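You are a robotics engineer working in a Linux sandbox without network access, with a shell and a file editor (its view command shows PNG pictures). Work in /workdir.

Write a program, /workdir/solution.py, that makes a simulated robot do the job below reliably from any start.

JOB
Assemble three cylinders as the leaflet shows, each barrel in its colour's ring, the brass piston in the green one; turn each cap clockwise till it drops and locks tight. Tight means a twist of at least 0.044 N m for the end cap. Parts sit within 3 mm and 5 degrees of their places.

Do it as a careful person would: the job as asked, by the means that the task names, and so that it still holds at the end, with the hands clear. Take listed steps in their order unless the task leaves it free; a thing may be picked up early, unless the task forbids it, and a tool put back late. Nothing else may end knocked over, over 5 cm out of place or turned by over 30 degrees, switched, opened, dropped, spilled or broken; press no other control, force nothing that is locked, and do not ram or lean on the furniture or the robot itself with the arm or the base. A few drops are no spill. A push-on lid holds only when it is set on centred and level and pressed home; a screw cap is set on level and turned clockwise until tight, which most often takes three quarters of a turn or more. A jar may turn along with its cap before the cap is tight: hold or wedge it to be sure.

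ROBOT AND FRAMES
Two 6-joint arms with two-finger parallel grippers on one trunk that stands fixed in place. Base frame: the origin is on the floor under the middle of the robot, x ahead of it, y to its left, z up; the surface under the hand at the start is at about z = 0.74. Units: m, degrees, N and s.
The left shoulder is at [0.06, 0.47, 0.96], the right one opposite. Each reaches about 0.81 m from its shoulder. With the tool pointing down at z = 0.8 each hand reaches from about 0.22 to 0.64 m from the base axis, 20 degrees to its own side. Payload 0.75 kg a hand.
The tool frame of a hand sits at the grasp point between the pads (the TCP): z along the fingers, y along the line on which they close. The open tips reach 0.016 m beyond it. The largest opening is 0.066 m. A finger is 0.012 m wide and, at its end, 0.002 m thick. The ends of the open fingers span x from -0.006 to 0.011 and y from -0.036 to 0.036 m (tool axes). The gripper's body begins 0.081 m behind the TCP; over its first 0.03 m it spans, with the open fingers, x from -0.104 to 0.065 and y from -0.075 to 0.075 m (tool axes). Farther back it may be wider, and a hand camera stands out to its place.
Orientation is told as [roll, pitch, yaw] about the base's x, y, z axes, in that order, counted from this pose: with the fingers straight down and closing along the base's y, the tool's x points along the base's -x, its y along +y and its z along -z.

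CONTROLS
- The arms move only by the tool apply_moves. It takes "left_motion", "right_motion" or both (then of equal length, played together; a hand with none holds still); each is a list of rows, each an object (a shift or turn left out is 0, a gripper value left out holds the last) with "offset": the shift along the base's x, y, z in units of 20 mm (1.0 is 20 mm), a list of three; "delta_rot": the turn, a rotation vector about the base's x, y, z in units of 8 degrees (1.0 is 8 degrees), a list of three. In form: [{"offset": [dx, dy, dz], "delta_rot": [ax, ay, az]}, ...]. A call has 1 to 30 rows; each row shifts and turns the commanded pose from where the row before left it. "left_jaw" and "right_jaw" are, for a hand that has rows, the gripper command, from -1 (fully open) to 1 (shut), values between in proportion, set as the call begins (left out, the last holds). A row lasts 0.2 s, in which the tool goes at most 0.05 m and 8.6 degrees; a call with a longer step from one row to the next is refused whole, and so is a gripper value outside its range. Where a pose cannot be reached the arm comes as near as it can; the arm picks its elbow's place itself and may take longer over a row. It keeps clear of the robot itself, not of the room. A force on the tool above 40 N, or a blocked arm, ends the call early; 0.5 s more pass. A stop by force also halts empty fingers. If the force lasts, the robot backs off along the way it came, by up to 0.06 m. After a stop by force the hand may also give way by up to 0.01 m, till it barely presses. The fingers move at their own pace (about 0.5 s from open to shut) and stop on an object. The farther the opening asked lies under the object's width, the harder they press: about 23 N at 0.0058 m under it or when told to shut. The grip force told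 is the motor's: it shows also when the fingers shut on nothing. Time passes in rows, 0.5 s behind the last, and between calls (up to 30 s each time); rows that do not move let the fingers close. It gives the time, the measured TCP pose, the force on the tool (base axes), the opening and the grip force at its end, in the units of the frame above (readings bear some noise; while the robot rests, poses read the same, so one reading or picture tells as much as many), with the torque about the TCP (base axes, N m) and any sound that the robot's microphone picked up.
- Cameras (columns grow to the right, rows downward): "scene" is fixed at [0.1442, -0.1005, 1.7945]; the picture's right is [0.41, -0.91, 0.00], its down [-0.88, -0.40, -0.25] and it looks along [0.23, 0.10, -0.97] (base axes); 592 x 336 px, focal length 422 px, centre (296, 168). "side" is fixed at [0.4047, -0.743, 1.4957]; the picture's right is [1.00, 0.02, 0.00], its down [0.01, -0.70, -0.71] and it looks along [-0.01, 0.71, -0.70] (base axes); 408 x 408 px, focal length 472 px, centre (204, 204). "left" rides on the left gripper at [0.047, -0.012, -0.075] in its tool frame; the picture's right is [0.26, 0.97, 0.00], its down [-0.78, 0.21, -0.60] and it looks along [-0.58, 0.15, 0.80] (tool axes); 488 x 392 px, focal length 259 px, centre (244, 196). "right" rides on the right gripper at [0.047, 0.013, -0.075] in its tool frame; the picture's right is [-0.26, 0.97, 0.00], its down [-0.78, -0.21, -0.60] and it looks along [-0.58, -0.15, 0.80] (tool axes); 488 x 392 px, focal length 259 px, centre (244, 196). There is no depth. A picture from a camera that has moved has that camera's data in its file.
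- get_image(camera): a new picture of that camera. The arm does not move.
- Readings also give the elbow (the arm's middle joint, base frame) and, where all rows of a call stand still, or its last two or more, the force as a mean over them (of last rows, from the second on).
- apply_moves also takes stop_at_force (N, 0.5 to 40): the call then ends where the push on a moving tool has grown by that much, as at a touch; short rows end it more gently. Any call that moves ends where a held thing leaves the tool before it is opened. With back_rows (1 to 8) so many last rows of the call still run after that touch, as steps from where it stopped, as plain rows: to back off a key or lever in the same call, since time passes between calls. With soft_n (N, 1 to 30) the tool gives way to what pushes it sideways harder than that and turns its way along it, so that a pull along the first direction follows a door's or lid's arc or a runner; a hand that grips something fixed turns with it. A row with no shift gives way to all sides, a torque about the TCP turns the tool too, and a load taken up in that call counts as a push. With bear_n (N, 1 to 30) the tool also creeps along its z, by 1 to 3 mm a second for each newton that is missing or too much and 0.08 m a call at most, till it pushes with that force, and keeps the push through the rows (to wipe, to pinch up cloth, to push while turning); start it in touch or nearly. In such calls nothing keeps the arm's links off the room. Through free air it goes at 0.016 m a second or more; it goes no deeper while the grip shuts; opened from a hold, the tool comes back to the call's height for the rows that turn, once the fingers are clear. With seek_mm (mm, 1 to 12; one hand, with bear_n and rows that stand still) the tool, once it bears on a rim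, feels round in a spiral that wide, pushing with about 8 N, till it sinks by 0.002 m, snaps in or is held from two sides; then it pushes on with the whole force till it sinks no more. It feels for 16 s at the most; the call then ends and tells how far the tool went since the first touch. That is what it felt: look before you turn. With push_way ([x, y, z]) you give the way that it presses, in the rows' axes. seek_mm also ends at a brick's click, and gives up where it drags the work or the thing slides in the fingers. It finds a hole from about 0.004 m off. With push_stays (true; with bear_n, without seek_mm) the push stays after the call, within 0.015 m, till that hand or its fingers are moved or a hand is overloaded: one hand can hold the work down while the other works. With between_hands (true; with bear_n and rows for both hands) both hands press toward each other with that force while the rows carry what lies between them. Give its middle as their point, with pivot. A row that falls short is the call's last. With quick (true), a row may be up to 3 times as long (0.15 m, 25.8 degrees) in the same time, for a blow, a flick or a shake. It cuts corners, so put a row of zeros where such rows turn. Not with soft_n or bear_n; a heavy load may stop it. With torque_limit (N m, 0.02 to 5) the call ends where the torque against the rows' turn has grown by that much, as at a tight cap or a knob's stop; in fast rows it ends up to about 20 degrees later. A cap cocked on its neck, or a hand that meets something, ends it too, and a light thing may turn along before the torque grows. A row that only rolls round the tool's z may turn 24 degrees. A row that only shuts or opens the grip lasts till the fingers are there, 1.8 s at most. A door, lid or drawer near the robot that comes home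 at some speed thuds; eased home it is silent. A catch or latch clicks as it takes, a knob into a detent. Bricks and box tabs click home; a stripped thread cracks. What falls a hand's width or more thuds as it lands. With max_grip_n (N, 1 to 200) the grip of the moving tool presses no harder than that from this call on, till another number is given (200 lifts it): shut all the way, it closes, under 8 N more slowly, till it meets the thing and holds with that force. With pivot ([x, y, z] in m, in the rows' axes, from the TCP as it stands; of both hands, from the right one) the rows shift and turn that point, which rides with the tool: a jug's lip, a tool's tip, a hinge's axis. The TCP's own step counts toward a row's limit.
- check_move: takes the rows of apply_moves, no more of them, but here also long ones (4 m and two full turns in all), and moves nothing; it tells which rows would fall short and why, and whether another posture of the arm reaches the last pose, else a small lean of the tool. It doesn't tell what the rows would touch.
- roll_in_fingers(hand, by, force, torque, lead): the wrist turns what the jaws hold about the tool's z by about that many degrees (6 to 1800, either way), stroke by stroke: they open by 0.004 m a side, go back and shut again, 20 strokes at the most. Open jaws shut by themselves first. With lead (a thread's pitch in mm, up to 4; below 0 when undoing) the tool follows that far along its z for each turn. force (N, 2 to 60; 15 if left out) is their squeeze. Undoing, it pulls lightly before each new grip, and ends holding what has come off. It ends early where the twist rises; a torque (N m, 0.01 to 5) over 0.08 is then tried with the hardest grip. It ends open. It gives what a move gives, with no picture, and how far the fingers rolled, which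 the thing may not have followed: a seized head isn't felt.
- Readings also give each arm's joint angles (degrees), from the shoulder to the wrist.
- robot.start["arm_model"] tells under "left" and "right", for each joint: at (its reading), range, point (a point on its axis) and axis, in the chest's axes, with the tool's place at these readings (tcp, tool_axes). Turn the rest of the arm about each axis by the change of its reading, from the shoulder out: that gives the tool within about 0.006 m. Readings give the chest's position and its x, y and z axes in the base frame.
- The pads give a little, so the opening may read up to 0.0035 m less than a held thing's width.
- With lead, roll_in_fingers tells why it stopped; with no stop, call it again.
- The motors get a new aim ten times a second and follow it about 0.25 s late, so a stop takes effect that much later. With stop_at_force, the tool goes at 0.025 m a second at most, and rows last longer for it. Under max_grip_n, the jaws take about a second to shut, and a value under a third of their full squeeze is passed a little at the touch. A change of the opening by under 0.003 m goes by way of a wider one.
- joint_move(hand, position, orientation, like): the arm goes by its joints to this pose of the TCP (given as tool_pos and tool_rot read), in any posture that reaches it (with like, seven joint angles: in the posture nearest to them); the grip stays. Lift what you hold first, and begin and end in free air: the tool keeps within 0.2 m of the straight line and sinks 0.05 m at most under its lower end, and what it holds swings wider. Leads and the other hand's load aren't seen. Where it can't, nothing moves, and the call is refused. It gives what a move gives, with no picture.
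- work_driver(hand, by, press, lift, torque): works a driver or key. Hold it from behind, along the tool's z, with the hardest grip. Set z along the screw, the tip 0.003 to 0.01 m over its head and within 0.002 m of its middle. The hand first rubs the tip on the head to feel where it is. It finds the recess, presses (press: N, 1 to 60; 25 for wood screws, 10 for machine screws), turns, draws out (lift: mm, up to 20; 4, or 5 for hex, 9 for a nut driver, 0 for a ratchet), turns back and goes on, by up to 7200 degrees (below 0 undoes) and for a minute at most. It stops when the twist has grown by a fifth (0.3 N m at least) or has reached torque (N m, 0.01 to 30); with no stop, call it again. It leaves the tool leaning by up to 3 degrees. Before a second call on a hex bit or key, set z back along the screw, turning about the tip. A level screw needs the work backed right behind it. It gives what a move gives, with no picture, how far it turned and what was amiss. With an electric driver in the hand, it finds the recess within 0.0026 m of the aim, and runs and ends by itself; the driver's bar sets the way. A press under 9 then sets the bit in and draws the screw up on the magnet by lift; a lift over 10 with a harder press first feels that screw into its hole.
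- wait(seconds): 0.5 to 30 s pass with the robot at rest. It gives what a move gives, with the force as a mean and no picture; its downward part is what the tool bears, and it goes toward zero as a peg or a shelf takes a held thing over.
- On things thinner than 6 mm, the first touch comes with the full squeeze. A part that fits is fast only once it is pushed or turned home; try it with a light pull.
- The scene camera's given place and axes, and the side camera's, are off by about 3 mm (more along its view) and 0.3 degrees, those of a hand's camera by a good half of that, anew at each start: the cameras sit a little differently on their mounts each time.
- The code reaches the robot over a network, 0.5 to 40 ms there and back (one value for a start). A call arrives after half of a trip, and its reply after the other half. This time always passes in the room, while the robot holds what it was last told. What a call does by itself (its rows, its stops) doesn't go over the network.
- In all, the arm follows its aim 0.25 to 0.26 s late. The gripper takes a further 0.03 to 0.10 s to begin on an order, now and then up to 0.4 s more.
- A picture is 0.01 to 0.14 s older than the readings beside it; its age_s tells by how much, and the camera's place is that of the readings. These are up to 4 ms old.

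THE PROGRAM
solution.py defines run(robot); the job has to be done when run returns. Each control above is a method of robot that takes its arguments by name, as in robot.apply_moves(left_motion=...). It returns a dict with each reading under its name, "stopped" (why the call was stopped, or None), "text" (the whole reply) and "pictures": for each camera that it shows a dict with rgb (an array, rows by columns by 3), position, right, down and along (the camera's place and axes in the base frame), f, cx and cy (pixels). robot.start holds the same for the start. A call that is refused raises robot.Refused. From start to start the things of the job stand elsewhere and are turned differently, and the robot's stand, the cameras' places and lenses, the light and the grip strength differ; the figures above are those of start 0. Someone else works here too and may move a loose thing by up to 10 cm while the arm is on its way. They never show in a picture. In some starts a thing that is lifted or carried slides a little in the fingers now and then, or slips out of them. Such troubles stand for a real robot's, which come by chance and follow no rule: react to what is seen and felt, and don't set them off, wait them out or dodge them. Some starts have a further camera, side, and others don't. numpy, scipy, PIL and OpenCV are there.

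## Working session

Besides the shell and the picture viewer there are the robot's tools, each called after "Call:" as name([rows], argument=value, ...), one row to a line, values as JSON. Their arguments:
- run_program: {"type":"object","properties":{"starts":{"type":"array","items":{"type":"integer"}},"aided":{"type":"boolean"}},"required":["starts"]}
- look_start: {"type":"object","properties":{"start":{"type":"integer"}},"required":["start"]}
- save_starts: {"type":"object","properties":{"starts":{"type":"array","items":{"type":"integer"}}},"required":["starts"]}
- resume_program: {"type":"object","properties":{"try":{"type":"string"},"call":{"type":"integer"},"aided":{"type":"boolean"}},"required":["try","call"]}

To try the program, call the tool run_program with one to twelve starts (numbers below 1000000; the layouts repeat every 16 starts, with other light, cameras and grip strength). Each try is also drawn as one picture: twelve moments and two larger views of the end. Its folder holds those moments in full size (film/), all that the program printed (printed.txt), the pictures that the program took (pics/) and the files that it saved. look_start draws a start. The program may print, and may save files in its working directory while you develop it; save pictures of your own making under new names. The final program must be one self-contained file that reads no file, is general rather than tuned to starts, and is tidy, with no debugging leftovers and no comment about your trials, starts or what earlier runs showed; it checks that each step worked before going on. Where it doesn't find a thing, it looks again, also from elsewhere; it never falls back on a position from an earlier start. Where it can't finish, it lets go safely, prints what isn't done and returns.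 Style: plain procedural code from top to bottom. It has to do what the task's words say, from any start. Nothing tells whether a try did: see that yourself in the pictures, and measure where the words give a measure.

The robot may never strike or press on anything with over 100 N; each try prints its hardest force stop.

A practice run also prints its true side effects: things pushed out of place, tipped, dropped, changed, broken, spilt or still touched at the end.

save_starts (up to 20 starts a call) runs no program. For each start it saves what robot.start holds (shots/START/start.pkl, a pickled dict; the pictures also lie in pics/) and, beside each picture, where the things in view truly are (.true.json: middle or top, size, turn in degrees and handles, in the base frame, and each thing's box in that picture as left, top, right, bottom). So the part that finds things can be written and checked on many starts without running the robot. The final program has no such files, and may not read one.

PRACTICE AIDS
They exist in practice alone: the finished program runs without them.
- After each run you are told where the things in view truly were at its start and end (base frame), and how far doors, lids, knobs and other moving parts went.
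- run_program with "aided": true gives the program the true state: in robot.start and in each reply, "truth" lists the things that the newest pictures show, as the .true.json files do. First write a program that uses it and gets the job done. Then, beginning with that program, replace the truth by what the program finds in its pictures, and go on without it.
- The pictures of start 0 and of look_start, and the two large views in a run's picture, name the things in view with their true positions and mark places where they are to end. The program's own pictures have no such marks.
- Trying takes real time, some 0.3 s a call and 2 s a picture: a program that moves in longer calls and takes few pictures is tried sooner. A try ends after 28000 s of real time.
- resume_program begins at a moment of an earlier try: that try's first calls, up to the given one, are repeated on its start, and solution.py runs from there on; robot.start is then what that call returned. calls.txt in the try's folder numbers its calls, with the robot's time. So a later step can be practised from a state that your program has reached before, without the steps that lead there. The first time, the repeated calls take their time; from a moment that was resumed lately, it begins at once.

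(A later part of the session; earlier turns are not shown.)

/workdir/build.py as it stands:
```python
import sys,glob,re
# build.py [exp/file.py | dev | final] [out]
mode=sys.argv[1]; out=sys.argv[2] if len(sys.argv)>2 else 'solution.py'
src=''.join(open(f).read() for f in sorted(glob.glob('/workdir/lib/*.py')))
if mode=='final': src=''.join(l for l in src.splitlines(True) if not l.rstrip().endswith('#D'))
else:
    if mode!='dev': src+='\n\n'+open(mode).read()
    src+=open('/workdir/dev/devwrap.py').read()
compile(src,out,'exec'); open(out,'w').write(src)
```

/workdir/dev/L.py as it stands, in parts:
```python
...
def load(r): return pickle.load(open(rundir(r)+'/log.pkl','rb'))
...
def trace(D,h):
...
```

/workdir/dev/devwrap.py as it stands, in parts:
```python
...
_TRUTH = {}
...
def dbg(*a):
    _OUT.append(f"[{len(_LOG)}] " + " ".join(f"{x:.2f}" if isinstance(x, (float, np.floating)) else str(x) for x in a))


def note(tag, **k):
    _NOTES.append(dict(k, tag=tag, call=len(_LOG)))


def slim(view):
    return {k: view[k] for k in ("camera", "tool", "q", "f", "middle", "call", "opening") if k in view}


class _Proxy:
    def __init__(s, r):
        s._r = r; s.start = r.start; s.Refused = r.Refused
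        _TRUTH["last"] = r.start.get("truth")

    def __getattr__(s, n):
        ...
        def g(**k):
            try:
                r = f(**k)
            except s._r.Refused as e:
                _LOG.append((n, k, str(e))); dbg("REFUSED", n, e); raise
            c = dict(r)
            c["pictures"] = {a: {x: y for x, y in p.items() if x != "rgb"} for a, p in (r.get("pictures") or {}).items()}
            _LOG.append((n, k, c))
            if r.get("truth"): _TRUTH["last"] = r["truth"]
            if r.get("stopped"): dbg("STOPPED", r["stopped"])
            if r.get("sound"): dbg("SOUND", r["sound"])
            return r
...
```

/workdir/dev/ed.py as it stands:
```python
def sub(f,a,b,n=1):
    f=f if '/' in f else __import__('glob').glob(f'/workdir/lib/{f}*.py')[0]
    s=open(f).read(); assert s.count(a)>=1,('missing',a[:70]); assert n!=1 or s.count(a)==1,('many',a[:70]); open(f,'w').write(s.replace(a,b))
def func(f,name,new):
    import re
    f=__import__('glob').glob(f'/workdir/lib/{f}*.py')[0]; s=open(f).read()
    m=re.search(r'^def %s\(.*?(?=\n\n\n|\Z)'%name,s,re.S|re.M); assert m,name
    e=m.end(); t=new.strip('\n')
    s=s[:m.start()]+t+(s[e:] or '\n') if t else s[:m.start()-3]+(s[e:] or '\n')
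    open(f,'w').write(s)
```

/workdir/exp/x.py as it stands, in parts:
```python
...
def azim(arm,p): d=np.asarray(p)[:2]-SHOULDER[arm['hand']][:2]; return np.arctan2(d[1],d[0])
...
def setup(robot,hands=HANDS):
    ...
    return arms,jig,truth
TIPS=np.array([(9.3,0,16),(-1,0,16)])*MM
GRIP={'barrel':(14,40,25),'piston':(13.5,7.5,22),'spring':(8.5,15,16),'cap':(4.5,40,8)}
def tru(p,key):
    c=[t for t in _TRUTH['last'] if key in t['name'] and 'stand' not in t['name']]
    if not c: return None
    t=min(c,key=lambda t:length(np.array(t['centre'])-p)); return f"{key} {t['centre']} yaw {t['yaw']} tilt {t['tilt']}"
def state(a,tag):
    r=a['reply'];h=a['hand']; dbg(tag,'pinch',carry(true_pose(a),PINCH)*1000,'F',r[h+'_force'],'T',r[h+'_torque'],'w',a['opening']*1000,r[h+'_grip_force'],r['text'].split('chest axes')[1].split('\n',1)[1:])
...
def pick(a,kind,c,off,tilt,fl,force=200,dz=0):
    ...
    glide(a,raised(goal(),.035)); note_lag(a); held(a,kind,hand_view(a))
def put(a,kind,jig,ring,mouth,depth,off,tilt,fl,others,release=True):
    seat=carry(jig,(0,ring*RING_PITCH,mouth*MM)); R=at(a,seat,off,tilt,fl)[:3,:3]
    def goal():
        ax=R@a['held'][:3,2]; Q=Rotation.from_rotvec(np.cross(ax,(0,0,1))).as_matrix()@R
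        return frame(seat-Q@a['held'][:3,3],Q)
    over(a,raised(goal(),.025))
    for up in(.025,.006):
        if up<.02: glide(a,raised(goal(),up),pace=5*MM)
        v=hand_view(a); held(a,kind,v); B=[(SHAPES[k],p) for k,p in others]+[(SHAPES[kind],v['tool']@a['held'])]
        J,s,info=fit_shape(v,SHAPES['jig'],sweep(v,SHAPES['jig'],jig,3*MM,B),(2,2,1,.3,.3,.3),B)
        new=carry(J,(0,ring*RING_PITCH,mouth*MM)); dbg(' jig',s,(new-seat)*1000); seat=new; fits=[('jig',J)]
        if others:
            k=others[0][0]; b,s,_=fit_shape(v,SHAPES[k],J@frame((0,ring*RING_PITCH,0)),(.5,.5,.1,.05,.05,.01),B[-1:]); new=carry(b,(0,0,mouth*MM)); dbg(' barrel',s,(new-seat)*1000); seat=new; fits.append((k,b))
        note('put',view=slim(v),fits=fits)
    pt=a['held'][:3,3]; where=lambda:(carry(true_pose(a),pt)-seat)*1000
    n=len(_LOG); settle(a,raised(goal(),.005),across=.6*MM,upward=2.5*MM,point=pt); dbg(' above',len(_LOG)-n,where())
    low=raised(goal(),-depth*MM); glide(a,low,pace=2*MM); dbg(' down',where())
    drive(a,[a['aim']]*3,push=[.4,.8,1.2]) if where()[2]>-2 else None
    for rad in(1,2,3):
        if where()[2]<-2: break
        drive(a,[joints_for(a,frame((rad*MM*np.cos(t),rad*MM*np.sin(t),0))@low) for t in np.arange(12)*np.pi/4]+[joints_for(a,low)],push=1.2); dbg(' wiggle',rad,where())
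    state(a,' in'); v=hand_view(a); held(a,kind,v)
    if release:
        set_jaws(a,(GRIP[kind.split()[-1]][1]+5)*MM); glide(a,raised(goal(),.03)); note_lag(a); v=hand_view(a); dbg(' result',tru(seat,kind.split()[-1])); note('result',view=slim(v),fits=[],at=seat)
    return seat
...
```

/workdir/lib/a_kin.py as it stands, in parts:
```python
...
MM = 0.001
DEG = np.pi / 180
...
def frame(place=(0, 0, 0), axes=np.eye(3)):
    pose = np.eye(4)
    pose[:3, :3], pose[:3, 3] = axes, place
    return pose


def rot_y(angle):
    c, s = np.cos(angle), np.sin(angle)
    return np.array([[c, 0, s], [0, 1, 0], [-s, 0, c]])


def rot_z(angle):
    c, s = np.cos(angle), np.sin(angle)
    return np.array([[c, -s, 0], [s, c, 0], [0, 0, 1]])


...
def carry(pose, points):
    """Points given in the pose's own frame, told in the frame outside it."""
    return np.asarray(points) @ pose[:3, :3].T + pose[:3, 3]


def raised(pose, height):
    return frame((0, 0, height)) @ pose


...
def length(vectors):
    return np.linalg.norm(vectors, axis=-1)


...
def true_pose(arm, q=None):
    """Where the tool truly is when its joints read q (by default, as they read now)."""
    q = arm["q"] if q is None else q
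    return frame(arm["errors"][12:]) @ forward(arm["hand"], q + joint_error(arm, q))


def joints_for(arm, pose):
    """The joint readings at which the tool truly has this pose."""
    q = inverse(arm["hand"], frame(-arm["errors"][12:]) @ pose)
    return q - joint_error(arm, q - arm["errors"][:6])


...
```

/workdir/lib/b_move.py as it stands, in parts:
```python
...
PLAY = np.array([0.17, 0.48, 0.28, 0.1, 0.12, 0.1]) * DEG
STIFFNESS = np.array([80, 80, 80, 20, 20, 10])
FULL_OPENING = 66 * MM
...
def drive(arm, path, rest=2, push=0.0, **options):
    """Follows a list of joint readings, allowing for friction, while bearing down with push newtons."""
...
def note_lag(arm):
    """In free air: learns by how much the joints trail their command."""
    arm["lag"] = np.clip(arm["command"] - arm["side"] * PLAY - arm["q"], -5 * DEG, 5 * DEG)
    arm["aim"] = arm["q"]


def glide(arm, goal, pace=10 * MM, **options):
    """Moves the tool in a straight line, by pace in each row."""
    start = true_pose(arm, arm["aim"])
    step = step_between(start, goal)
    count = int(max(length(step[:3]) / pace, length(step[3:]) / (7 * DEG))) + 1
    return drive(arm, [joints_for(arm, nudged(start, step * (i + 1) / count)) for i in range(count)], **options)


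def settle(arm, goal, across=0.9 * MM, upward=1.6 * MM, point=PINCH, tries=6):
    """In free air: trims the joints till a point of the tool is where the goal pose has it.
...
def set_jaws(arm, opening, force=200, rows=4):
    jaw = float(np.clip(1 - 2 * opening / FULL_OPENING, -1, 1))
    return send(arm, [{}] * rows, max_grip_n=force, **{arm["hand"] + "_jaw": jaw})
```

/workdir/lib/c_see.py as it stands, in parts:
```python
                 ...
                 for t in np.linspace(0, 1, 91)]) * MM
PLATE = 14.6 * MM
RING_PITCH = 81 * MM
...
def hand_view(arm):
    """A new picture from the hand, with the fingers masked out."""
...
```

View /workdir/v/a.png

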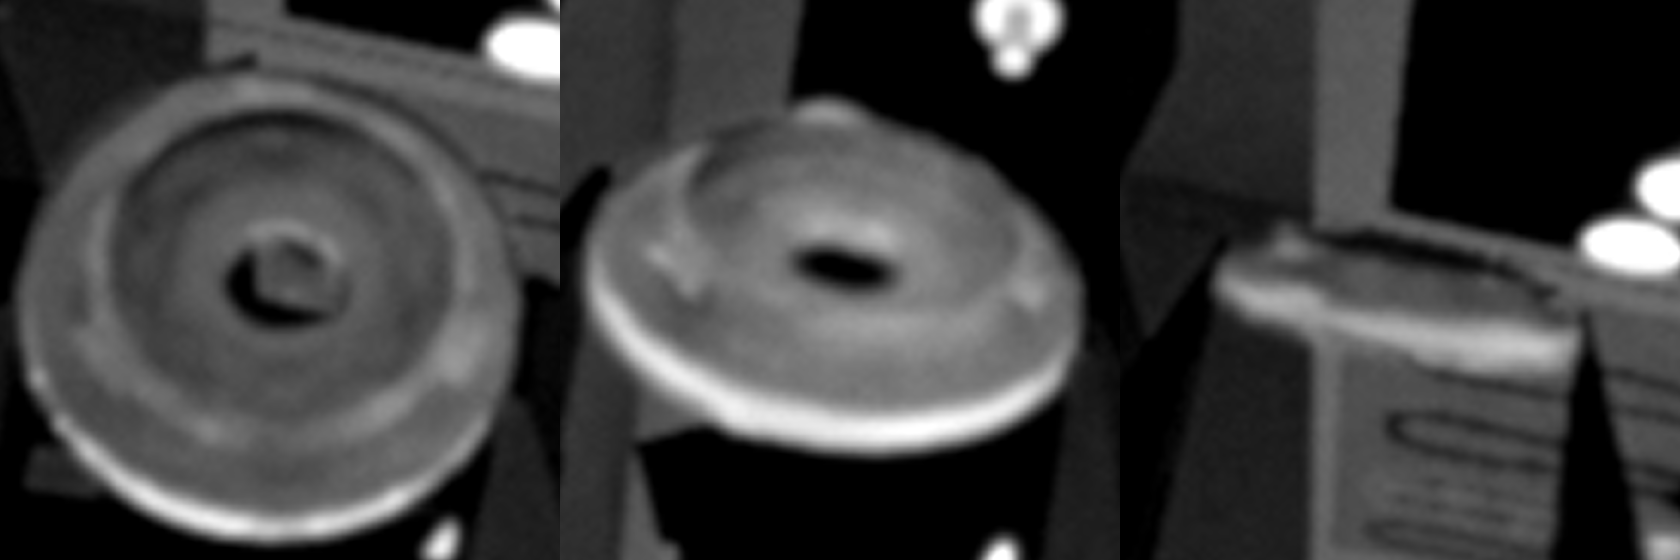

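```bash
cd /workdir/dev; python3 - <<'E'
from ed import *
sub('b','[80, 80, 80, 20, 20, 10]','[45, 260, 240, 60, 55, 10]')
sub('c','PLATE = 14.6 * MM','PLATE = 14 * MM')
f='/workdir/exp/e2.py'
sub(f,"[(9.3,0,16),(-1,0,16)]","[(10,0,16.4),(-1.2,0,16.6)]")
sub(f,"'cap':(4.5,40,8)","'cap':(5.2,40,8)")
sub(f,"others,release=True):","others,release=True,cant=0,aside=0):")
sub(f,"""    n=len(_LOG); settle(a,raised(goal(),.005),across=.6*MM,upward=2.5*MM,point=pt); dbg(' above',len(_LOG)-n,where())
    low=raised(goal(),-depth*MM); glide(a,low,pace=2*MM); dbg(' down',where())
    drive(a,[a['aim']]*3,push=[.4,.8,1.2]) if where()[2]>-2 else None
    for rad in(1,2,3):
        if where()[2]<-2: break
        drive(a,[joints_for(a,frame((rad*MM*np.cos(t),rad*MM*np.sin(t),0))@low) for t in np.arange(12)*np.pi/4]+[joints_for(a,low)],push=1.2); dbg(' wiggle',rad,where())
""","""    A=rot_z(azim(a,seat)); where=lambda:(carry(true_pose(a),pt)-seat)@A*1000
    def g(x,y,z,c): return frame(seat+A@(x,y,z)*MM,A@rot_y(-c*DEG)@A.T)@frame(-seat)@goal()
    o=1.3*(cant>0)
    n=len(_LOG); glide(a,g(o,aside,5,cant)); settle(a,g(o,aside,4.5,cant),across=.7*MM,upward=2*MM,point=pt); dbg(' above',len(_LOG)-n,where())
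    glide(a,g(o,aside,-1,cant),pace=1.5*MM); dbg(' down',where(),a['reply'][a['hand']+'_force'])
    for x,z in((0,-2),(-1,-3),(-2,-3)):
        glide(a,g(x,aside,z,cant),push=1); dbg(' slide',x,where(),a['reply'][a['hand']+'_force'])
    glide(a,g(0,0,-4,0),pace=1*MM,push=1); dbg(' level',where())
    glide(a,g(0,0,-depth,0),pace=2*MM,push=1); dbg(' deep',where())
""")
sub(f,"for up in(.025,.006):","for up in(.025,.009):")
E
cd ..; cat exp/e2.py > exp/x.py; cat >> exp/x.py <<'E'
def yawof(p,key): return min([t for t in _TRUTH['last'] if key in t['name'] and 'stand' not in t['name']],key=lambda t:length(np.array(t['centre'])-p))['yaw']
def run(robot):
    arms,jig,truth=setup(robot,['right']); a=arms['right']
    pick(a,'white barrel',(.385,.062,.74),-25,25,1); s=put(a,'white barrel',jig,-1,7.8,7.8,-25,25,1,[])
    O=[('white barrel',jig@frame((0,-RING_PITCH,0)))]
    pick(a,'red piston',(.328,-.087,.74),-25,15,1); put(a,'red piston',jig,-1,23.4,10,-25,15,1,O,cant=10,aside=1)
    pick(a,'spring',(.560,-.184,.74),-25,15,1,8); put(a,'spring',jig,-1,23.4,6,-25,15,1,O,cant=0)
    by=yawof(s,'barrel')
    pick(a,'cap',(.395,-.221,.76),0,8,0); cy=yawof(true_pose(a)[:3,3],'cap')
    off=(by-10-cy+(azim(a,(.395,-.221))-azim(a,s))/DEG+20)%120-20; dbg('off',off)
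    seat=put(a,'cap',jig,-1,25,5,off,8,0,O,False,cant=6)
    def turn(deg,push):
        P=true_pose(a,a['aim']); c=carry(P,a['held'][:3,3])
        drive(a,[joints_for(a,frame(c)@frame(axes=rot_z(-t*DEG))@frame(-c)@P) for t in np.linspace(0,deg,4)[1:]],push=push)
    for i in range(14):
        turn(8,3 if i<10 else 3+(i-9)*4); state(a,'turn %d'%(8*i+8)); v=hand_view(a); dbg('     ',tru(seat,'cap'),tru(seat,'barrel')); note('turn',view=slim(v),fits=[],at=seat)
    turn(0,0);set_jaws(a,.054); glide(a,raised(true_pose(a),.06)); hand_view(a)
E
python3 build.py exp/x.py
```

```text
(no output)
```

Call:
run_program(starts=[0], aided=true)

```text
start 0: the program ran to its end; ended at 209 s after 180 calls; force stops 0; side effects: none; picture: runs/011_start0/film.png
truly, at the start (base frame, m): wide-bore barrel middle [0.414, 0.263, 0.752], turned 66.0 degrees; large piston middle [0.331, -0.089, 0.751], turned -131.0 degrees; coil spring middle [0.522, -0.215, 0.748], turned 28.0 degrees; narrow-bore barrel middle [0.373, 0.155, 0.752], turned 6.0 degrees; small piston middle [0.389, -0.115, 0.751], turned -68.0 degrees; coil spring middle [0.65, -0.359, 0.748], turned 99.0 degrees; wide-bore barrel middle [0.388, 0.06, 0.752], turned 67.0 degrees; large piston middle [0.544, -0.128, 0.751], turned 85.0 degrees; coil spring middle [0.563, -0.186, 0.748], turned -47.0 degrees; end cap middle [0.398, -0.223, 0.764], turned -102.0 degrees; end cap middle [0.386, -0.28, 0.764], turned -67.0 degrees; end cap middle [0.374, -0.337, 0.764], turned -32.0 degrees; red tape gun middle [0.459, 0.419, 0.769], turned 10.0 degrees; cap stand middle [0.386, -0.28, 0.752], turned -102.0 degrees
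truly, at the end (base frame, m): wide-bore barrel middle [0.414, 0.263, 0.752], turned 66.0 degrees; large piston middle [0.469, -0.16, 0.767], turned -175.0 degrees; coil spring middle [0.522, -0.215, 0.748], turned 28.0 degrees; narrow-bore barrel middle [0.373, 0.155, 0.752], turned 6.0 degrees; small piston middle [0.389, -0.115, 0.751], turned -68.0 degrees; coil spring middle [0.65, -0.359, 0.748], turned 99.0 degrees; wide-bore barrel middle [0.47, -0.16, 0.766], turned 18.0 degrees; large piston middle [0.544, -0.128, 0.751], turned 85.0 degrees; coil spring middle [0.469, -0.161, 0.769], turned -70.0 degrees; end cap middle [0.47, -0.16, 0.779], turned 166.0 degrees; end cap middle [0.385, -0.28, 0.764], turned -66.0 degrees; end cap middle [0.374, -0.337, 0.764], turned -31.0 degrees; cap stand middle [0.385, -0.28, 0.752], turned -101.0 degrees; small parts tray middle [0.52, -0.325, 0.744], turned -90.0 degrees; leaflet middle [0.735, -0.088, 0.873], turned -92.0 degrees; red tape gun middle [0.459, 0.419, 0.769], turned 10.0 degrees
truly, parts that move: brown carton back bottom flap turns from 90 (shut) to 0 (open) degrees: 0 at the start, 0 to 0 on the way, 0 at the end; brown carton right wall turns from 90 (shut) to 0 (open) degrees: 2 at the start, 2 to 2 on the way, 2 at the end; brown carton back wall turns from 90 (shut) to 0 (open) degrees: 178 at the start, 178 to 178 on the way, 178 at the end
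calls 180 real 110 cpu 3
```

```bash
cd /workdir; tail -n +10 runs/011_start0/dbg.txt | sed 's/  */ /g' | grep -v -e '] jig' -e '] barrel' -e closed -e '] held'
```

```text
[17] errors [-0.22 -0.04 0.25 0.84 -0.81 2.29 0. -0.44 -0.42 1.03 3.34 -0. ] [-6.65 -0.21 2.19]
[23] pick white barrel 0.99 [-2.06 -0.89 1.4 ]
[25] pick white barrel 0.90 [ 0.12 0.01 -0.08]
[28] at grip True 3 [-0.39 0.13 -0.35 -0.03 0.1 0.27]
[40] above 3 [-0.27 0.39 3.09]
[41] down [ 0.71 -0.22 1.13] [-3.2, -2.5, 0.8]
[42] slide 0 [ 0.87 0.51 -0.56] [-1.8, -1.6, 1.3]
[43] slide -1 [-0.13 0.26 -1.31] [1.8, -0.1, 1.1]
[44] slide -2 [-0.29 0. -2.19] [3.7, 2.5, -1.5]
[45] level [-0.54 0.09 -3.49]
[46] deep [-0.23 0.14 -7.39]
[46] in pinch [ 465.77 -159.11 775.34] F [-2.9, -3.3, 4.4] T [-0.09, 0.02, -0.02] w 38.90 22.90 []
[50] result barrel [0.47, -0.16, 0.766] yaw 46.0 tilt 0
[55] pick red piston 0.88 [-1.72 0.12 -0.13]
[57] pick red piston 0.78 [-0.14 -0.06 0.12]
[59] at grip True 2 [ 0.42 -0.42 0.4 0.04 -0.05 -0.14]
[75] above 7 [3.23 0.64 5.53]
[76] down [4.57 1.45 2.39] [-2.5, -1.5, 1.3]
[77] slide 0 [3.79 1.26 1.67] [2.7, 1.1, -0.5]
[78] slide -1 [3.24 1.02 1.17] [2.0, 1.2, 0.0]
[79] slide -2 [ 1.32 1.07 -0.08] [2.7, 1.6, -0.7]
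[80] level [ 0.9 1.07 -2.79]
[81] deep [ 1.52 -0.25 -7.58]
[81] in pinch [ 466.57 -158.32 790.89] F [-0.6, -0.7, 1.9] T [-0.04, 0.07, 0.02] w 6.50 23.30 []
[85] result piston [0.47, -0.16, 0.767] yaw -146.0 tilt 0
[90] pick spring 0.87 [-1.4 -0.4 0.79]
[92] pick spring 0.85 [ 0.38 -0.03 1.35]
[96] at grip True 4 [-0.02 -0.12 0.84 -0.14 -0.08 -0.48]
[106] above 1 [ 0.23 -0.55 6.24]
[107] down [-0.09 -0.74 -2.79] [-0.7, 0.4, 1.4]
[108] slide 0 [ 0.29 -0.72 -3.36] [-0.8, 0.3, 6.9]
[109] slide -1 [ 0.3 -0.67 -3.21] [2.2, 1.3, 3.9]
[110] slide -2 [ 0.2 -0.7 -3.18] [3.4, 2.1, 3.7]
[111] level [ 0.28 -0.71 -3.21]
[112] deep [ 0.76 -0.8 -3.3 ]
[112] in pinch [ 466.59 -158.01 785.44] F [-4.5, -2.7, 8.6] T [0.09, 0.0, 0.02] w 14.80 6.80 []
[116] result spring [0.47, -0.161, 0.769] yaw -42.0 tilt 0
[121] pick cap 0.86 [-1.94 -1.19 0.99]
[123] pick cap 0.84 [-0.14 -0.24 0.14]
[128] at grip True 5 [-0.52 -0.01 -0.6 -0.24 0.2 -0.03]
[131] off 17.15
[141] above 4 [ 1.78 -0.27 4.95]
[142] down [2.83 0.57 2.36] [-3.0, -2.5, 1.3]
[143] slide 0 [2.75 0.63 2.36] [1.5, 1.3, -0.3]
[144] slide -1 [1.72 0.65 1.65] [2.8, 1.7, -0.4]
[145] slide -2 [1.27 0.88 0.75] [3.2, 2.6, -1.5]
[146] level [1.44 1.63 0.53]
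[147] deep [3.01 1.51 0.45]
[147] in pinch [ 465.95 -156.1 790.85] F [-0.5, -0.1, 3.5] T [-0.04, 0.08, 0.01] w 38.80 23.20 []
[149] turn 8 pinch [ 464.91 -156.77 790.21] F [1.6, 1.7, 5.2] T [-0.02, 0.14, 0.0] w 38.80 22.40 []
[150] cap [0.47, -0.157, 0.783] yaw -92.0 tilt 0 barrel [0.47, -0.16, 0.766] yaw 44.0 tilt 0
[151] turn 16 pinch [ 465.21 -156.29 790.47] F [2.0, 1.2, 5.0] T [-0.02, 0.14, 0.06] w 38.80 22.40 []
[152] cap [0.47, -0.157, 0.783] yaw -100.0 tilt 0 barrel [0.47, -0.16, 0.766] yaw 44.0 tilt 0
[153] turn 24 pinch [ 464.83 -156.08 790.62] F [-3.4, -2.1, 4.3] T [0.08, 0.04, 0.04] w 38.80 23.10 []
[154] cap [0.47, -0.157, 0.783] yaw -108.0 tilt 0 barrel [0.47, -0.16, 0.766] yaw 43.0 tilt 0
[155] turn 32 pinch [ 465.33 -155.91 790.57] F [-1.7, -2.5, 4.7] T [0.05, 0.0, 0.03] w 38.80 23.10 []
[156] cap [0.47, -0.157, 0.783] yaw -116.0 tilt 0 barrel [0.47, -0.16, 0.766] yaw 42.0 tilt 0
[157] turn 40 pinch [ 465.25 -155.91 790.41] F [-3.6, -2.8, 4.7] T [0.1, 0.0, 0.04] w 38.80 23.10 []
[158] cap [0.47, -0.157, 0.783] yaw -124.0 tilt 1 barrel [0.47, -0.16, 0.766] yaw 41.0 tilt 0
[159] turn 48 pinch [ 464.83 -155.54 790.44] F [-2.8, -2.9, 6.1] T [0.05, 0.09, 0.05] w 38.80 23.10 []
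[160] cap [0.47, -0.157, 0.783] yaw -132.0 tilt 1 barrel [0.47, -0.159, 0.767] yaw 37.0 tilt 1
[161] turn 56 pinch [ 464.59 -156.08 790.26] F [-4.0, -3.4, 4.9] T [0.09, 0.0, 0.04] w 38.80 22.80 []
[162] cap [0.47, -0.157, 0.783] yaw -140.0 tilt 1 barrel [0.47, -0.16, 0.766] yaw 34.0 tilt 0
[163] turn 64 pinch [ 465.6 -155.58 790.39] F [-0.9, -1.3, 5.4] T [0.04, 0.01, 0.01] w 38.80 22.50 []
[164] cap [0.471, -0.157, 0.783] yaw -148.0 tilt 1 barrel [0.47, -0.159, 0.767] yaw 33.0 tilt 1
[165] turn 72 pinch [ 465.41 -155.66 790.25] F [-3.8, -3.0, 5.2] T [0.12, -0.04, 0.08] w 38.80 23.50 []
[166] cap [0.471, -0.157, 0.783] yaw -156.0 tilt 1 barrel [0.47, -0.159, 0.766] yaw 32.0 tilt 0
[167] turn 80 pinch [ 465.75 -155.85 790.37] F [-0.5, -2.3, 5.3] T [0.07, 0.03, 0.01] w 38.80 23.00 []
[168] cap [0.471, -0.157, 0.783] yaw -164.0 tilt 1 barrel [0.47, -0.16, 0.766] yaw 30.0 tilt 0
[169] turn 88 pinch [ 465.6 -155.88 790.11] F [-2.1, -2.5, 11.6] T [0.11, -0.01, 0.04] w 38.80 23.20 []
[170] cap [0.471, -0.158, 0.782] yaw -172.0 tilt 1 barrel [0.47, -0.16, 0.767] yaw 29.0 tilt 0
[171] turn 96 pinch [ 465.18 -156.83 788.16] F [-1.8, -2.6, 14.1] T [0.05, -0.03, 0.12] w 39.00 23.20 []
[172] cap [0.47, -0.158, 0.782] yaw -179.0 tilt 4 barrel [0.47, -0.16, 0.766] yaw 26.0 tilt 0
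[173] turn 104 pinch [ 465.65 -157.19 787.45] F [-1.8, -3.3, 17.8] T [0.03, 0.12, 0.06] w 39.00 23.30 []
[174] cap [0.47, -0.159, 0.782] yaw 173.0 tilt 4 barrel [0.47, -0.16, 0.766] yaw 22.0 tilt 0
[175] turn 112 pinch [ 464.92 -158.01 783.29] F [-1.0, 0.2, 15.3] T [-0.03, 0.09, 0.07] w 39.30 22.70 []
[176] cap [0.47, -0.16, 0.779] yaw 166.0 tilt 0 barrel [0.47, -0.16, 0.766] yaw 18.0 tilt 0
```

```bash
cd /workdir/dev; python3 - <<'E'
from L import *
T=trace(load('011_start0'),'right')
for a,b in zip(T,T[1:]):
    if 37<=b['i']<47 or 68<b['i']<82 or 137<b['i']<148: print(b['i'],len(b['path']),'dc',((b['c']-a['c'])/DEG)[:5],'dq',((b['q']-a['q'])/DEG)[:5],'lag',((b['c']-b['q'])/DEG)[:5],'tau',b['tau'][:5].round(1))
E
```

```text
38 3 dc [ 0.41  0.4   0.71 -1.16 -0.53] dq [-0.01  0.46  0.03 -1.09 -0.23] lag [ 0.34 -0.53 -0.18 -0.11 -0.06] tau [-0.  -0.5 -0.2 -0.1  0. ]
39 2 dc [-0.    0.   -0.   -0.26 -0.44] dq [-0.01  0.2  -0.02 -0.22 -0.5 ] lag [ 0.36 -0.72 -0.16 -0.16  0.01] tau [ 0.2 -0.8 -0.8 -0.  -0.3]
40 2 dc [ 0.   -0.    0.   -0.16 -0.17] dq [ 0.06  0.03 -0.04 -0.13 -0.09] lag [ 0.3  -0.75 -0.12 -0.19 -0.07] tau [-0.   0.2  0.1 -0.  -0. ]
41 5 dc [-0.04  0.6  -0.69 -0.54 -0.29] dq [ 0.05  0.35 -0.06 -1.05 -0.29] lag [ 0.21 -0.5  -0.76  0.31 -0.07] tau [-0.   0.3  1.3  0.1  0.6]
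42 3 dc [ 0.    0.24  0.15 -0.09 -0.06] dq [ 0.01  0.21  0.02  0.09 -0.32] lag [ 0.2  -0.47 -0.62  0.13  0.19] tau [-0.1 -0.2  0.6  0.1  0.4]
43 3 dc [ 0.04 -0.13  0.76 -0.26 -0.24] dq [ 0.07  0.05  0.04 -0.32  0.22] lag [ 0.17 -0.65  0.09  0.2  -0.27] tau [-0.6 -0.8 -0.8 -0.2 -0.2]
44 3 dc [ 0.01 -0.97  0.27 -0.13 -0.12] dq [-0.05  0.06  0.15 -0.19 -0.3 ] lag [ 0.23 -1.68  0.21  0.25 -0.09] tau [-0.1 -0.  -1.3 -0.2 -0.6]
45 5 dc [-0.2   1.36 -1.09  0.34  0.35] dq [-0.03  0.15  0.01  0.11 -0.12] lag [ 0.06 -0.47 -0.89  0.48  0.38] tau [ 0.2 -0.3  0.5  0.1  0.3]
46 4 dc [ 0.    0.5   0.15 -0.68 -0.69] dq [-0.02  0.53 -0.02 -0.4  -0.52] lag [ 0.08 -0.5  -0.71  0.2   0.22] tau [-0.5 -1.4  0.5 -0.1  0.7]
69 4 dc [  0.73  -4.62  11.46  -7.22 -16.98] dq [  0.43  -3.37  10.84  -6.91 -16.91] lag [ 0.3  -1.91  0.13 -0.03 -0.2 ] tau [ 0.   1.1 -0.3 -0.  -0.3]
70 2 dc [-0.   -0.15  0.   -0.38 -0.14] dq [ 0.01 -0.03  0.02  0.    0.02] lag [ 0.29 -2.03  0.11 -0.42 -0.37] tau [ 0.3  0.4 -0.5  0.  -0.4]
71 2 dc [ 0.   -0.    0.   -0.51 -0.29] dq [ 0.07 -0.09  0.1  -0.83 -0.6 ] lag [ 0.22 -1.93  0.01 -0.09 -0.06] tau [ 0.1  0.1 -1.4 -0.1 -0.7]
72 2 dc [-0.    0.   -0.   -0.15  0.38] dq [-0.   -0.04  0.08  0.11  0.5 ] lag [ 0.22 -1.89 -0.07 -0.35 -0.18] tau [ 0.7  0.8 -0.2  0.1 -0.4]
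73 2 dc [ 0.    0.    0.   -0.3  -0.59] dq [ 0.01 -0.03  0.   -0.37 -0.2 ] lag [ 0.22 -1.86 -0.07 -0.28 -0.58] tau [-0.1  0.4 -0.   0.  -0. ]
74 2 dc [-0.    0.    0.   -0.02 -0.18] dq [ 0.   -0.   -0.01 -0.   -0.01] lag [ 0.22 -1.86 -0.06 -0.29 -0.75] tau [ 0.3  0.4  0.1  0.1 -0. ]
75 2 dc [ 0.    0.    0.   -0.   -0.15] dq [-0.   -0.07  0.04 -0.59 -0.68] lag [ 0.22 -1.79 -0.1   0.29 -0.22] tau [-0.8  0.1 -0.7 -0.2 -0.3]
76 6 dc [-0.48  1.66 -0.67  0.65 -0.5 ] dq [-0.18  0.47 -0.05  0.88 -0.81] lag [-0.08 -0.61 -0.72  0.07  0.09] tau [ 0.1 -0.2  0.8  0.1  0.5]
77 3 dc [ 0.08 -0.9   0.99 -0.38 -0.21] dq [ 0.    0.    0.16 -0.16 -0.09] lag [ 0.   -1.51  0.12 -0.15 -0.04] tau [-0.4 -0.1 -0.9 -0.1 -0.4]
78 3 dc [ 0.06 -0.01  0.28 -0.18 -0.25] dq [-0.   -0.01  0.16 -0.19 -0.13] lag [ 0.07 -1.51  0.24 -0.14 -0.16] tau [-0.1 -0.3 -0.8 -0.1 -0.3]
79 3 dc [ 0.07 -0.14  0.26 -0.09 -0.12] dq [ 0.02 -0.07  0.39 -0.15 -0.17] lag [ 0.12 -1.58  0.12 -0.09 -0.11] tau [-0.1 -0.1 -0.9 -0.1 -0.4]
80 10 dc [ -0.57   5.37 -11.92   7.68  16.61] dq [ -0.3    4.27 -10.83   7.79  16.21] lag [-0.15 -0.48 -0.97 -0.2   0.29] tau [ 0.2 -0.   1.1  0.1  0.7]
81 5 dc [ 0.    0.68  0.68 -0.37 -1.03] dq [-0.08  0.6   0.02 -0.4  -0.67] lag [-0.08 -0.4  -0.31 -0.17 -0.07] tau [-0.1 -0.7 -0.1 -0.   0.2]
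138 3 dc [-0.22 -3.68  6.79  0.69 -9.86] dq [ 0.03 -2.26  6.56  0.3  -9.47] lag [ 0.17 -1.98  0.43  0.34 -0.81] tau [-0.3  0.5 -1.  -0.1 -0.8]
139 2 dc [ 0.   -0.3  -0.    0.14  0.28] dq [ 0.   -0.2   0.34  0.68 -0.04] lag [ 0.17 -2.08  0.1  -0.19 -0.49] tau [-0.4 -0.  -1.1 -0.1 -0.7]
140 2 dc [ 0.   -0.26  0.   -0.58 -0.54] dq [-0.01 -0.34  0.06 -0.89 -0.31] lag [ 0.18 -1.99  0.04  0.12 -0.72] tau [-0.1  0.4 -0.9 -0.  -0.7]
141 2 dc [ 0.    0.    0.    0.56 -0.13] dq [ 0.02 -0.07  0.06  0.3  -0.35] lag [ 0.16 -1.92 -0.03  0.38 -0.5 ] tau [ 0.6 -0.2 -1.2  0.1 -0.7]
142 6 dc [ 0.18  1.72 -0.69  0.05 -0.27] dq [ 0.1   0.42 -0.2  -0.01 -0.28] lag [ 0.24 -0.63 -0.52  0.44 -0.49] tau [-0.  -0.   1.1 -0.1  0.8]
143 3 dc [-0.03 -0.94  1.04  0.02 -0.28] dq [ 0.01 -0.01  0.01  0.    0.  ] lag [ 0.2  -1.56  0.51  0.46 -0.77] tau [ 0.1 -0.2 -0.6 -0.  -0.4]
144 3 dc [-0.03 -0.05  0.32  0.02 -0.28] dq [ 0.   -0.03  0.2  -0.01 -0.06] lag [ 0.17 -1.58  0.63  0.49 -0.98] tau [-0.2 -0.3 -1.  -0.1 -0.6]
145 3 dc [-0.03 -0.16  0.3   0.01 -0.14] dq [ 0.01 -0.01  0.24  0.06 -0.3 ] lag [ 0.13 -1.73  0.69  0.44 -0.83] tau [ 0.1  0.2 -1.   0.  -0.7]
146 7 dc [ 0.18  4.72 -8.42 -0.97 10.35] dq [ 0.03  3.21 -6.92 -0.37  9.43] lag [ 0.28 -0.21 -0.81 -0.16  0.09] tau [-0.1 -1.   0.6 -0.1  0.7]
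147 3 dc [-0.    0.1   0.34  0.03 -0.37] dq [-0.01  0.05 -0.03  0.01 -0.4 ] lag [ 0.29 -0.15 -0.44 -0.14  0.12] tau [ 0.1 -1.7 -0.7  0.1  0.1]
```

```bash
cd /workdir/dev; python3 - <<'E'
from ed import *
f='/workdir/dev/devwrap.py'
sub(f,"""        _TRUTH["last"] = r.start.get("truth")
""","""        s._old = []
        if "REPLAY" in globals():
            import glob, os
            d = "/workdir/runs/" + REPLAY[0]; D = _pk.load(open(d + "/log.pkl", "rb")); s.start = D["start"]; s._old = D["log"][:REPLAY[1]]
            s._pics = sorted((f for f in glob.glob(d + "/pics/*.png") if "/000_" not in f), key=lambda f: int(os.path.basename(f).split("_")[0]))
        _TRUTH["last"] = s.start.get("truth")
""")
sub(f,"""                r = f(**k)
""","""                if len(_LOG) < len(s._old):
                    m, _, r = s._old[len(_LOG)]; assert m == n, ("replay differs", len(_LOG), m, n)
                    if isinstance(r, str): raise s.Refused(r)
                    for p in r["pictures"].values(): p["rgb"] = cv2.imread(s._pics.pop(0))[:, :, ::-1].copy()
                else: r = f(**k)
""")
f='/workdir/exp/x.py'
sub(f,"    turn(0,0);set_jaws","""    def series(n,deg,push):
        for i in range(n):
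            turn(deg,push); state(a,'turn %g'%push); v=hand_view(a); dbg('     ',tru(seat,'cap'),tru(seat,'barrel'),(yawof(seat,'cap')-yawof(seat,'barrel'))%120); note('turn',view=slim(v),fits=[],at=seat)
    series(6,8,3)
    turn(0,0); set_jaws(a,.054); P=true_pose(a); note_lag(a); turn(-150,0); c=carry(P,a['held'][:3,3]); settle(a,frame(c)@frame(axes=rot_z(150*DEG))@frame(-c)@P,upward=.7*MM); set_jaws(a,0,rows=6); state(a,'regrip')
    series(8,8,3); series(4,8,12); series(4,8,25)
    turn(0,0);set_jaws""")
open(f,'a').write("REPLAY=('011_start0',176)\n")
E
cd ..; python3 build.py exp/x.py
```

```text
(no output)
```

Call:
resume_program(try="011_start0", call=176, aided=true)

```text
start 0: the program ran to its end; ended at 256 s after 53 calls; force stops 0; side effects: none; picture: runs/012_start0/film.png
truly, at the start (base frame, m): wide-bore barrel middle [0.414, 0.263, 0.752], turned 66.0 degrees; large piston middle [0.331, -0.089, 0.751], turned -131.0 degrees; coil spring middle [0.522, -0.215, 0.748], turned 28.0 degrees; narrow-bore barrel middle [0.373, 0.155, 0.752], turned 6.0 degrees; small piston middle [0.389, -0.115, 0.751], turned -68.0 degrees; coil spring middle [0.65, -0.359, 0.748], turned 99.0 degrees; wide-bore barrel middle [0.388, 0.06, 0.752], turned 67.0 degrees; large piston middle [0.544, -0.128, 0.751], turned 85.0 degrees; coil spring middle [0.563, -0.186, 0.748], turned -47.0 degrees; end cap middle [0.398, -0.223, 0.764], turned -102.0 degrees; end cap middle [0.386, -0.28, 0.764], turned -67.0 degrees; end cap middle [0.374, -0.337, 0.764], turned -32.0 degrees; red tape gun middle [0.459, 0.419, 0.769], turned 10.0 degrees; cap stand middle [0.386, -0.28, 0.752], turned -102.0 degrees
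truly, at the end (base frame, m): wide-bore barrel middle [0.414, 0.263, 0.752], turned 66.0 degrees; large piston middle [0.47, -0.16, 0.767], turned 13.0 degrees; coil spring middle [0.522, -0.215, 0.748], turned 28.0 degrees; narrow-bore barrel middle [0.373, 0.155, 0.752], turned 6.0 degrees; small piston middle [0.389, -0.115, 0.751], turned -68.0 degrees; coil spring middle [0.65, -0.359, 0.748], turned 99.0 degrees; wide-bore barrel middle [0.47, -0.16, 0.766], turned -154.0 degrees; large piston middle [0.544, -0.128, 0.751], turned 85.0 degrees; coil spring middle [0.47, -0.158, 0.769], turned 118.0 degrees; end cap middle [0.47, -0.16, 0.779], turned -6.0 degrees; end cap middle [0.385, -0.28, 0.764], turned -66.0 degrees; end cap middle [0.374, -0.337, 0.764], turned -31.0 degrees; cap stand middle [0.385, -0.28, 0.752], turned -101.0 degrees; small parts tray middle [0.52, -0.325, 0.744], turned -90.0 degrees; leaflet middle [0.735, -0.088, 0.873], turned -92.0 degrees; red tape gun middle [0.459, 0.419, 0.769], turned 10.0 degrees
truly, parts that move: brown carton back bottom flap turns from 90 (shut) to 0 (open) degrees: 0 at the start, 0 to 0 on the way, 0 at the end; brown carton right wall turns from 90 (shut) to 0 (open) degrees: 2 at the start, 2 to 2 on the way, 2 at the end; brown carton back wall turns from 90 (shut) to 0 (open) degrees: 178 at the start, 178 to 178 on the way, 178 at the end
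calls 229 real 46 cpu 3
```

```bash
cd /workdir; ls runs | tail -1; awk -F'[][]' '$2>176' runs/012*/dbg.txt | sed 's/  */ /g' | paste - - | cut -c1-230
```

```text
012_start0
[177] turn 3 pinch [ 465.28 -157.93 783.78] F [-0.5, -0.4, 0.1] T [-0.04, 0.04, 0.04] w 39.00 22.90 []	[178] cap [0.47, -0.16, 0.78] yaw 158.0 tilt 0 barrel [0.47, -0.16, 0.767] yaw 10.0 tilt 0 28.00
[179] turn 3 pinch [ 464.86 -158.39 784.03] F [-3.6, -2.8, -0.6] T [0.04, -0.12, 0.01] w 39.00 22.90 []	[180] cap [0.469, -0.16, 0.78] yaw 150.0 tilt 0 barrel [0.469, -0.16, 0.767] yaw 2.0 tilt 0 28.00
[181] turn 3 pinch [ 465.46 -157.88 783.7 ] F [-0.8, -1.1, 1.4] T [-0.04, -0.02, 0.05] w 39.00 23.00 []	[182] cap [0.47, -0.16, 0.78] yaw 142.0 tilt 0 barrel [0.47, -0.16, 0.767] yaw -6.0 tilt 0 28.00
[183] turn 3 pinch [ 465.12 -158.3 783.78] F [-3.0, -2.9, 0.3] T [0.0, -0.06, 0.06] w 39.00 23.40 []	[184] cap [0.47, -0.16, 0.78] yaw 134.0 tilt 0 barrel [0.47, -0.16, 0.767] yaw -14.0 tilt 0 28.00
[185] turn 3 pinch [ 465.13 -157.9 783.69] F [-2.4, -2.3, 0.1] T [0.01, -0.09, 0.06] w 39.00 22.40 []	[186] cap [0.47, -0.16, 0.78] yaw 126.0 tilt 0 barrel [0.469, -0.16, 0.767] yaw -22.0 tilt 0 28.00
[187] turn 3 pinch [ 465.4 -157.65 783.59] F [-0.5, -1.6, 1.6] T [-0.1, 0.03, 0.01] w 39.00 23.50 []	[188] cap [0.47, -0.16, 0.78] yaw 118.0 tilt 0 barrel [0.47, -0.16, 0.767] yaw -30.0 tilt 0 28.00
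[193] regrip pinch [ 464.76 -159.27 784.25] F [1.8, 1.8, 0.2] T [0.03, -0.04, -0.04] w 38.90 22.80 []	[194] turn 3 pinch [ 464.92 -159.48 784.5 ] F [-1.1, -0.9, 1.1] T [0.04, -0.04, 0.04] w 38.90 23.30 []
[195] cap [0.469, -0.161, 0.78] yaw 109.0 tilt 1 barrel [0.47, -0.161, 0.767] yaw -38.0 tilt 1 27.00	[196] turn 3 pinch [ 464.66 -159.12 784.55] F [0.0, -1.3, -0.4] T [-0.02, -0.06, 0.07] w 38.90 22.90 []
[197] cap [0.469, -0.16, 0.78] yaw 101.0 tilt 1 barrel [0.469, -0.16, 0.767] yaw -46.0 tilt 1 27.00	[198] turn 3 pinch [ 464.74 -159.4 784.69] F [-0.6, -1.4, 0.5] T [0.07, -0.07, 0.04] w 38.90 22.70 []
[199] cap [0.469, -0.161, 0.78] yaw 93.0 tilt 1 barrel [0.469, -0.161, 0.767] yaw -54.0 tilt 1 27.00	[200] turn 3 pinch [ 464.7 -159.15 785.13] F [-1.2, -2.0, -0.2] T [0.05, -0.15, 0.08] w 38.90 22.90 []
[201] cap [0.469, -0.16, 0.781] yaw 86.0 tilt 1 barrel [0.469, -0.16, 0.768] yaw -62.0 tilt 1 28.00	[202] turn 3 pinch [ 464.67 -159.13 785.15] F [-3.4, -2.6, 0.3] T [0.07, -0.06, 0.04] w 38.90 22.60 []
[203] cap [0.469, -0.16, 0.781] yaw 78.0 tilt 1 barrel [0.469, -0.16, 0.768] yaw -70.0 tilt 1 28.00	[204] turn 3 pinch [ 464.59 -159.08 785.29] F [-1.4, -2.8, -0.2] T [0.1, -0.07, 0.05] w 38.90 23.10 []
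[205] cap [0.469, -0.16, 0.781] yaw 70.0 tilt 1 barrel [0.469, -0.16, 0.768] yaw -78.0 tilt 1 28.00	[206] turn 3 pinch [ 464.5 -158.54 784.72] F [-1.7, -2.5, 0.1] T [0.02, -0.11, 0.0] w 38.90 22.70 []
[207] cap [0.469, -0.16, 0.78] yaw 61.0 tilt 1 barrel [0.469, -0.16, 0.767] yaw -86.0 tilt 1 27.00	[208] turn 3 pinch [ 464.72 -158.74 784.35] F [-2.8, -2.9, 0.3] T [0.06, -0.04, 0.03] w 38.90 23.20 []
[209] cap [0.469, -0.16, 0.78] yaw 53.0 tilt 1 barrel [0.469, -0.16, 0.767] yaw -94.0 tilt 1 27.00	[210] turn 12 pinch [ 465.06 -158.69 783.8 ] F [-2.4, -3.0, 10.4] T [0.15, -0.03, 0.07] w 38.90 23.10 []
[211] cap [0.469, -0.16, 0.779] yaw 45.0 tilt 0 barrel [0.469, -0.16, 0.766] yaw -102.0 tilt 0 27.00	[212] turn 12 pinch [ 465.04 -158.58 783.65] F [-2.3, -2.5, 11.3] T [0.12, -0.02, 0.08] w 38.90 23.30 []
[213] cap [0.469, -0.16, 0.779] yaw 38.0 tilt 0 barrel [0.469, -0.16, 0.766] yaw -110.0 tilt 0 28.00	[214] turn 12 pinch [ 465. -158.5 783.7] F [-1.5, -2.2, 10.2] T [0.1, -0.09, 0.06] w 38.90 22.60 []
[215] cap [0.47, -0.16, 0.779] yaw 29.0 tilt 0 barrel [0.47, -0.16, 0.766] yaw -118.0 tilt 0 27.00	[216] turn 12 pinch [ 464.75 -158.52 783.44] F [-1.3, -2.5, 9.6] T [0.12, -0.14, 0.08] w 38.90 23.00 []
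[217] cap [0.469, -0.16, 0.779] yaw 21.0 tilt 0 barrel [0.469, -0.16, 0.766] yaw -126.0 tilt 0 27.00	[218] turn 25 pinch [ 465.06 -158.94 779.7 ] F [-0.2, -0.8, 19.0] T [0.16, -0.07, 0.1] w 38.90 23.00 []
[219] cap [0.469, -0.16, 0.779] yaw 18.0 tilt 0 barrel [0.469, -0.16, 0.766] yaw -129.0 tilt 0 27.00	[220] turn 25 pinch [ 465.23 -159.01 779.67] F [1.1, 0.5, 20.6] T [-0.01, 0.01, 0.12] w 38.90 22.70 []
[221] cap [0.469, -0.16, 0.779] yaw 10.0 tilt 0 barrel [0.469, -0.16, 0.766] yaw -137.0 tilt 0 27.00	[222] turn 25 pinch [ 465.35 -159. 779.46] F [1.9, 0.6, 20.1] T [-0.04, 0.0, 0.07] w 38.90 23.10 []
[223] cap [0.469, -0.16, 0.779] yaw 2.0 tilt 0 barrel [0.469, -0.16, 0.766] yaw -145.0 tilt 0 27.00	[224] turn 25 pinch [ 465.4 -159.16 779.45] F [-1.7, -2.3, 19.7] T [0.04, 0.02, 0.12] w 38.90 23.10 []
[225] cap [0.47, -0.16, 0.779] yaw -6.0 tilt 0 barrel [0.47, -0.16, 0.766] yaw -153.0 tilt 0 27.00	
```

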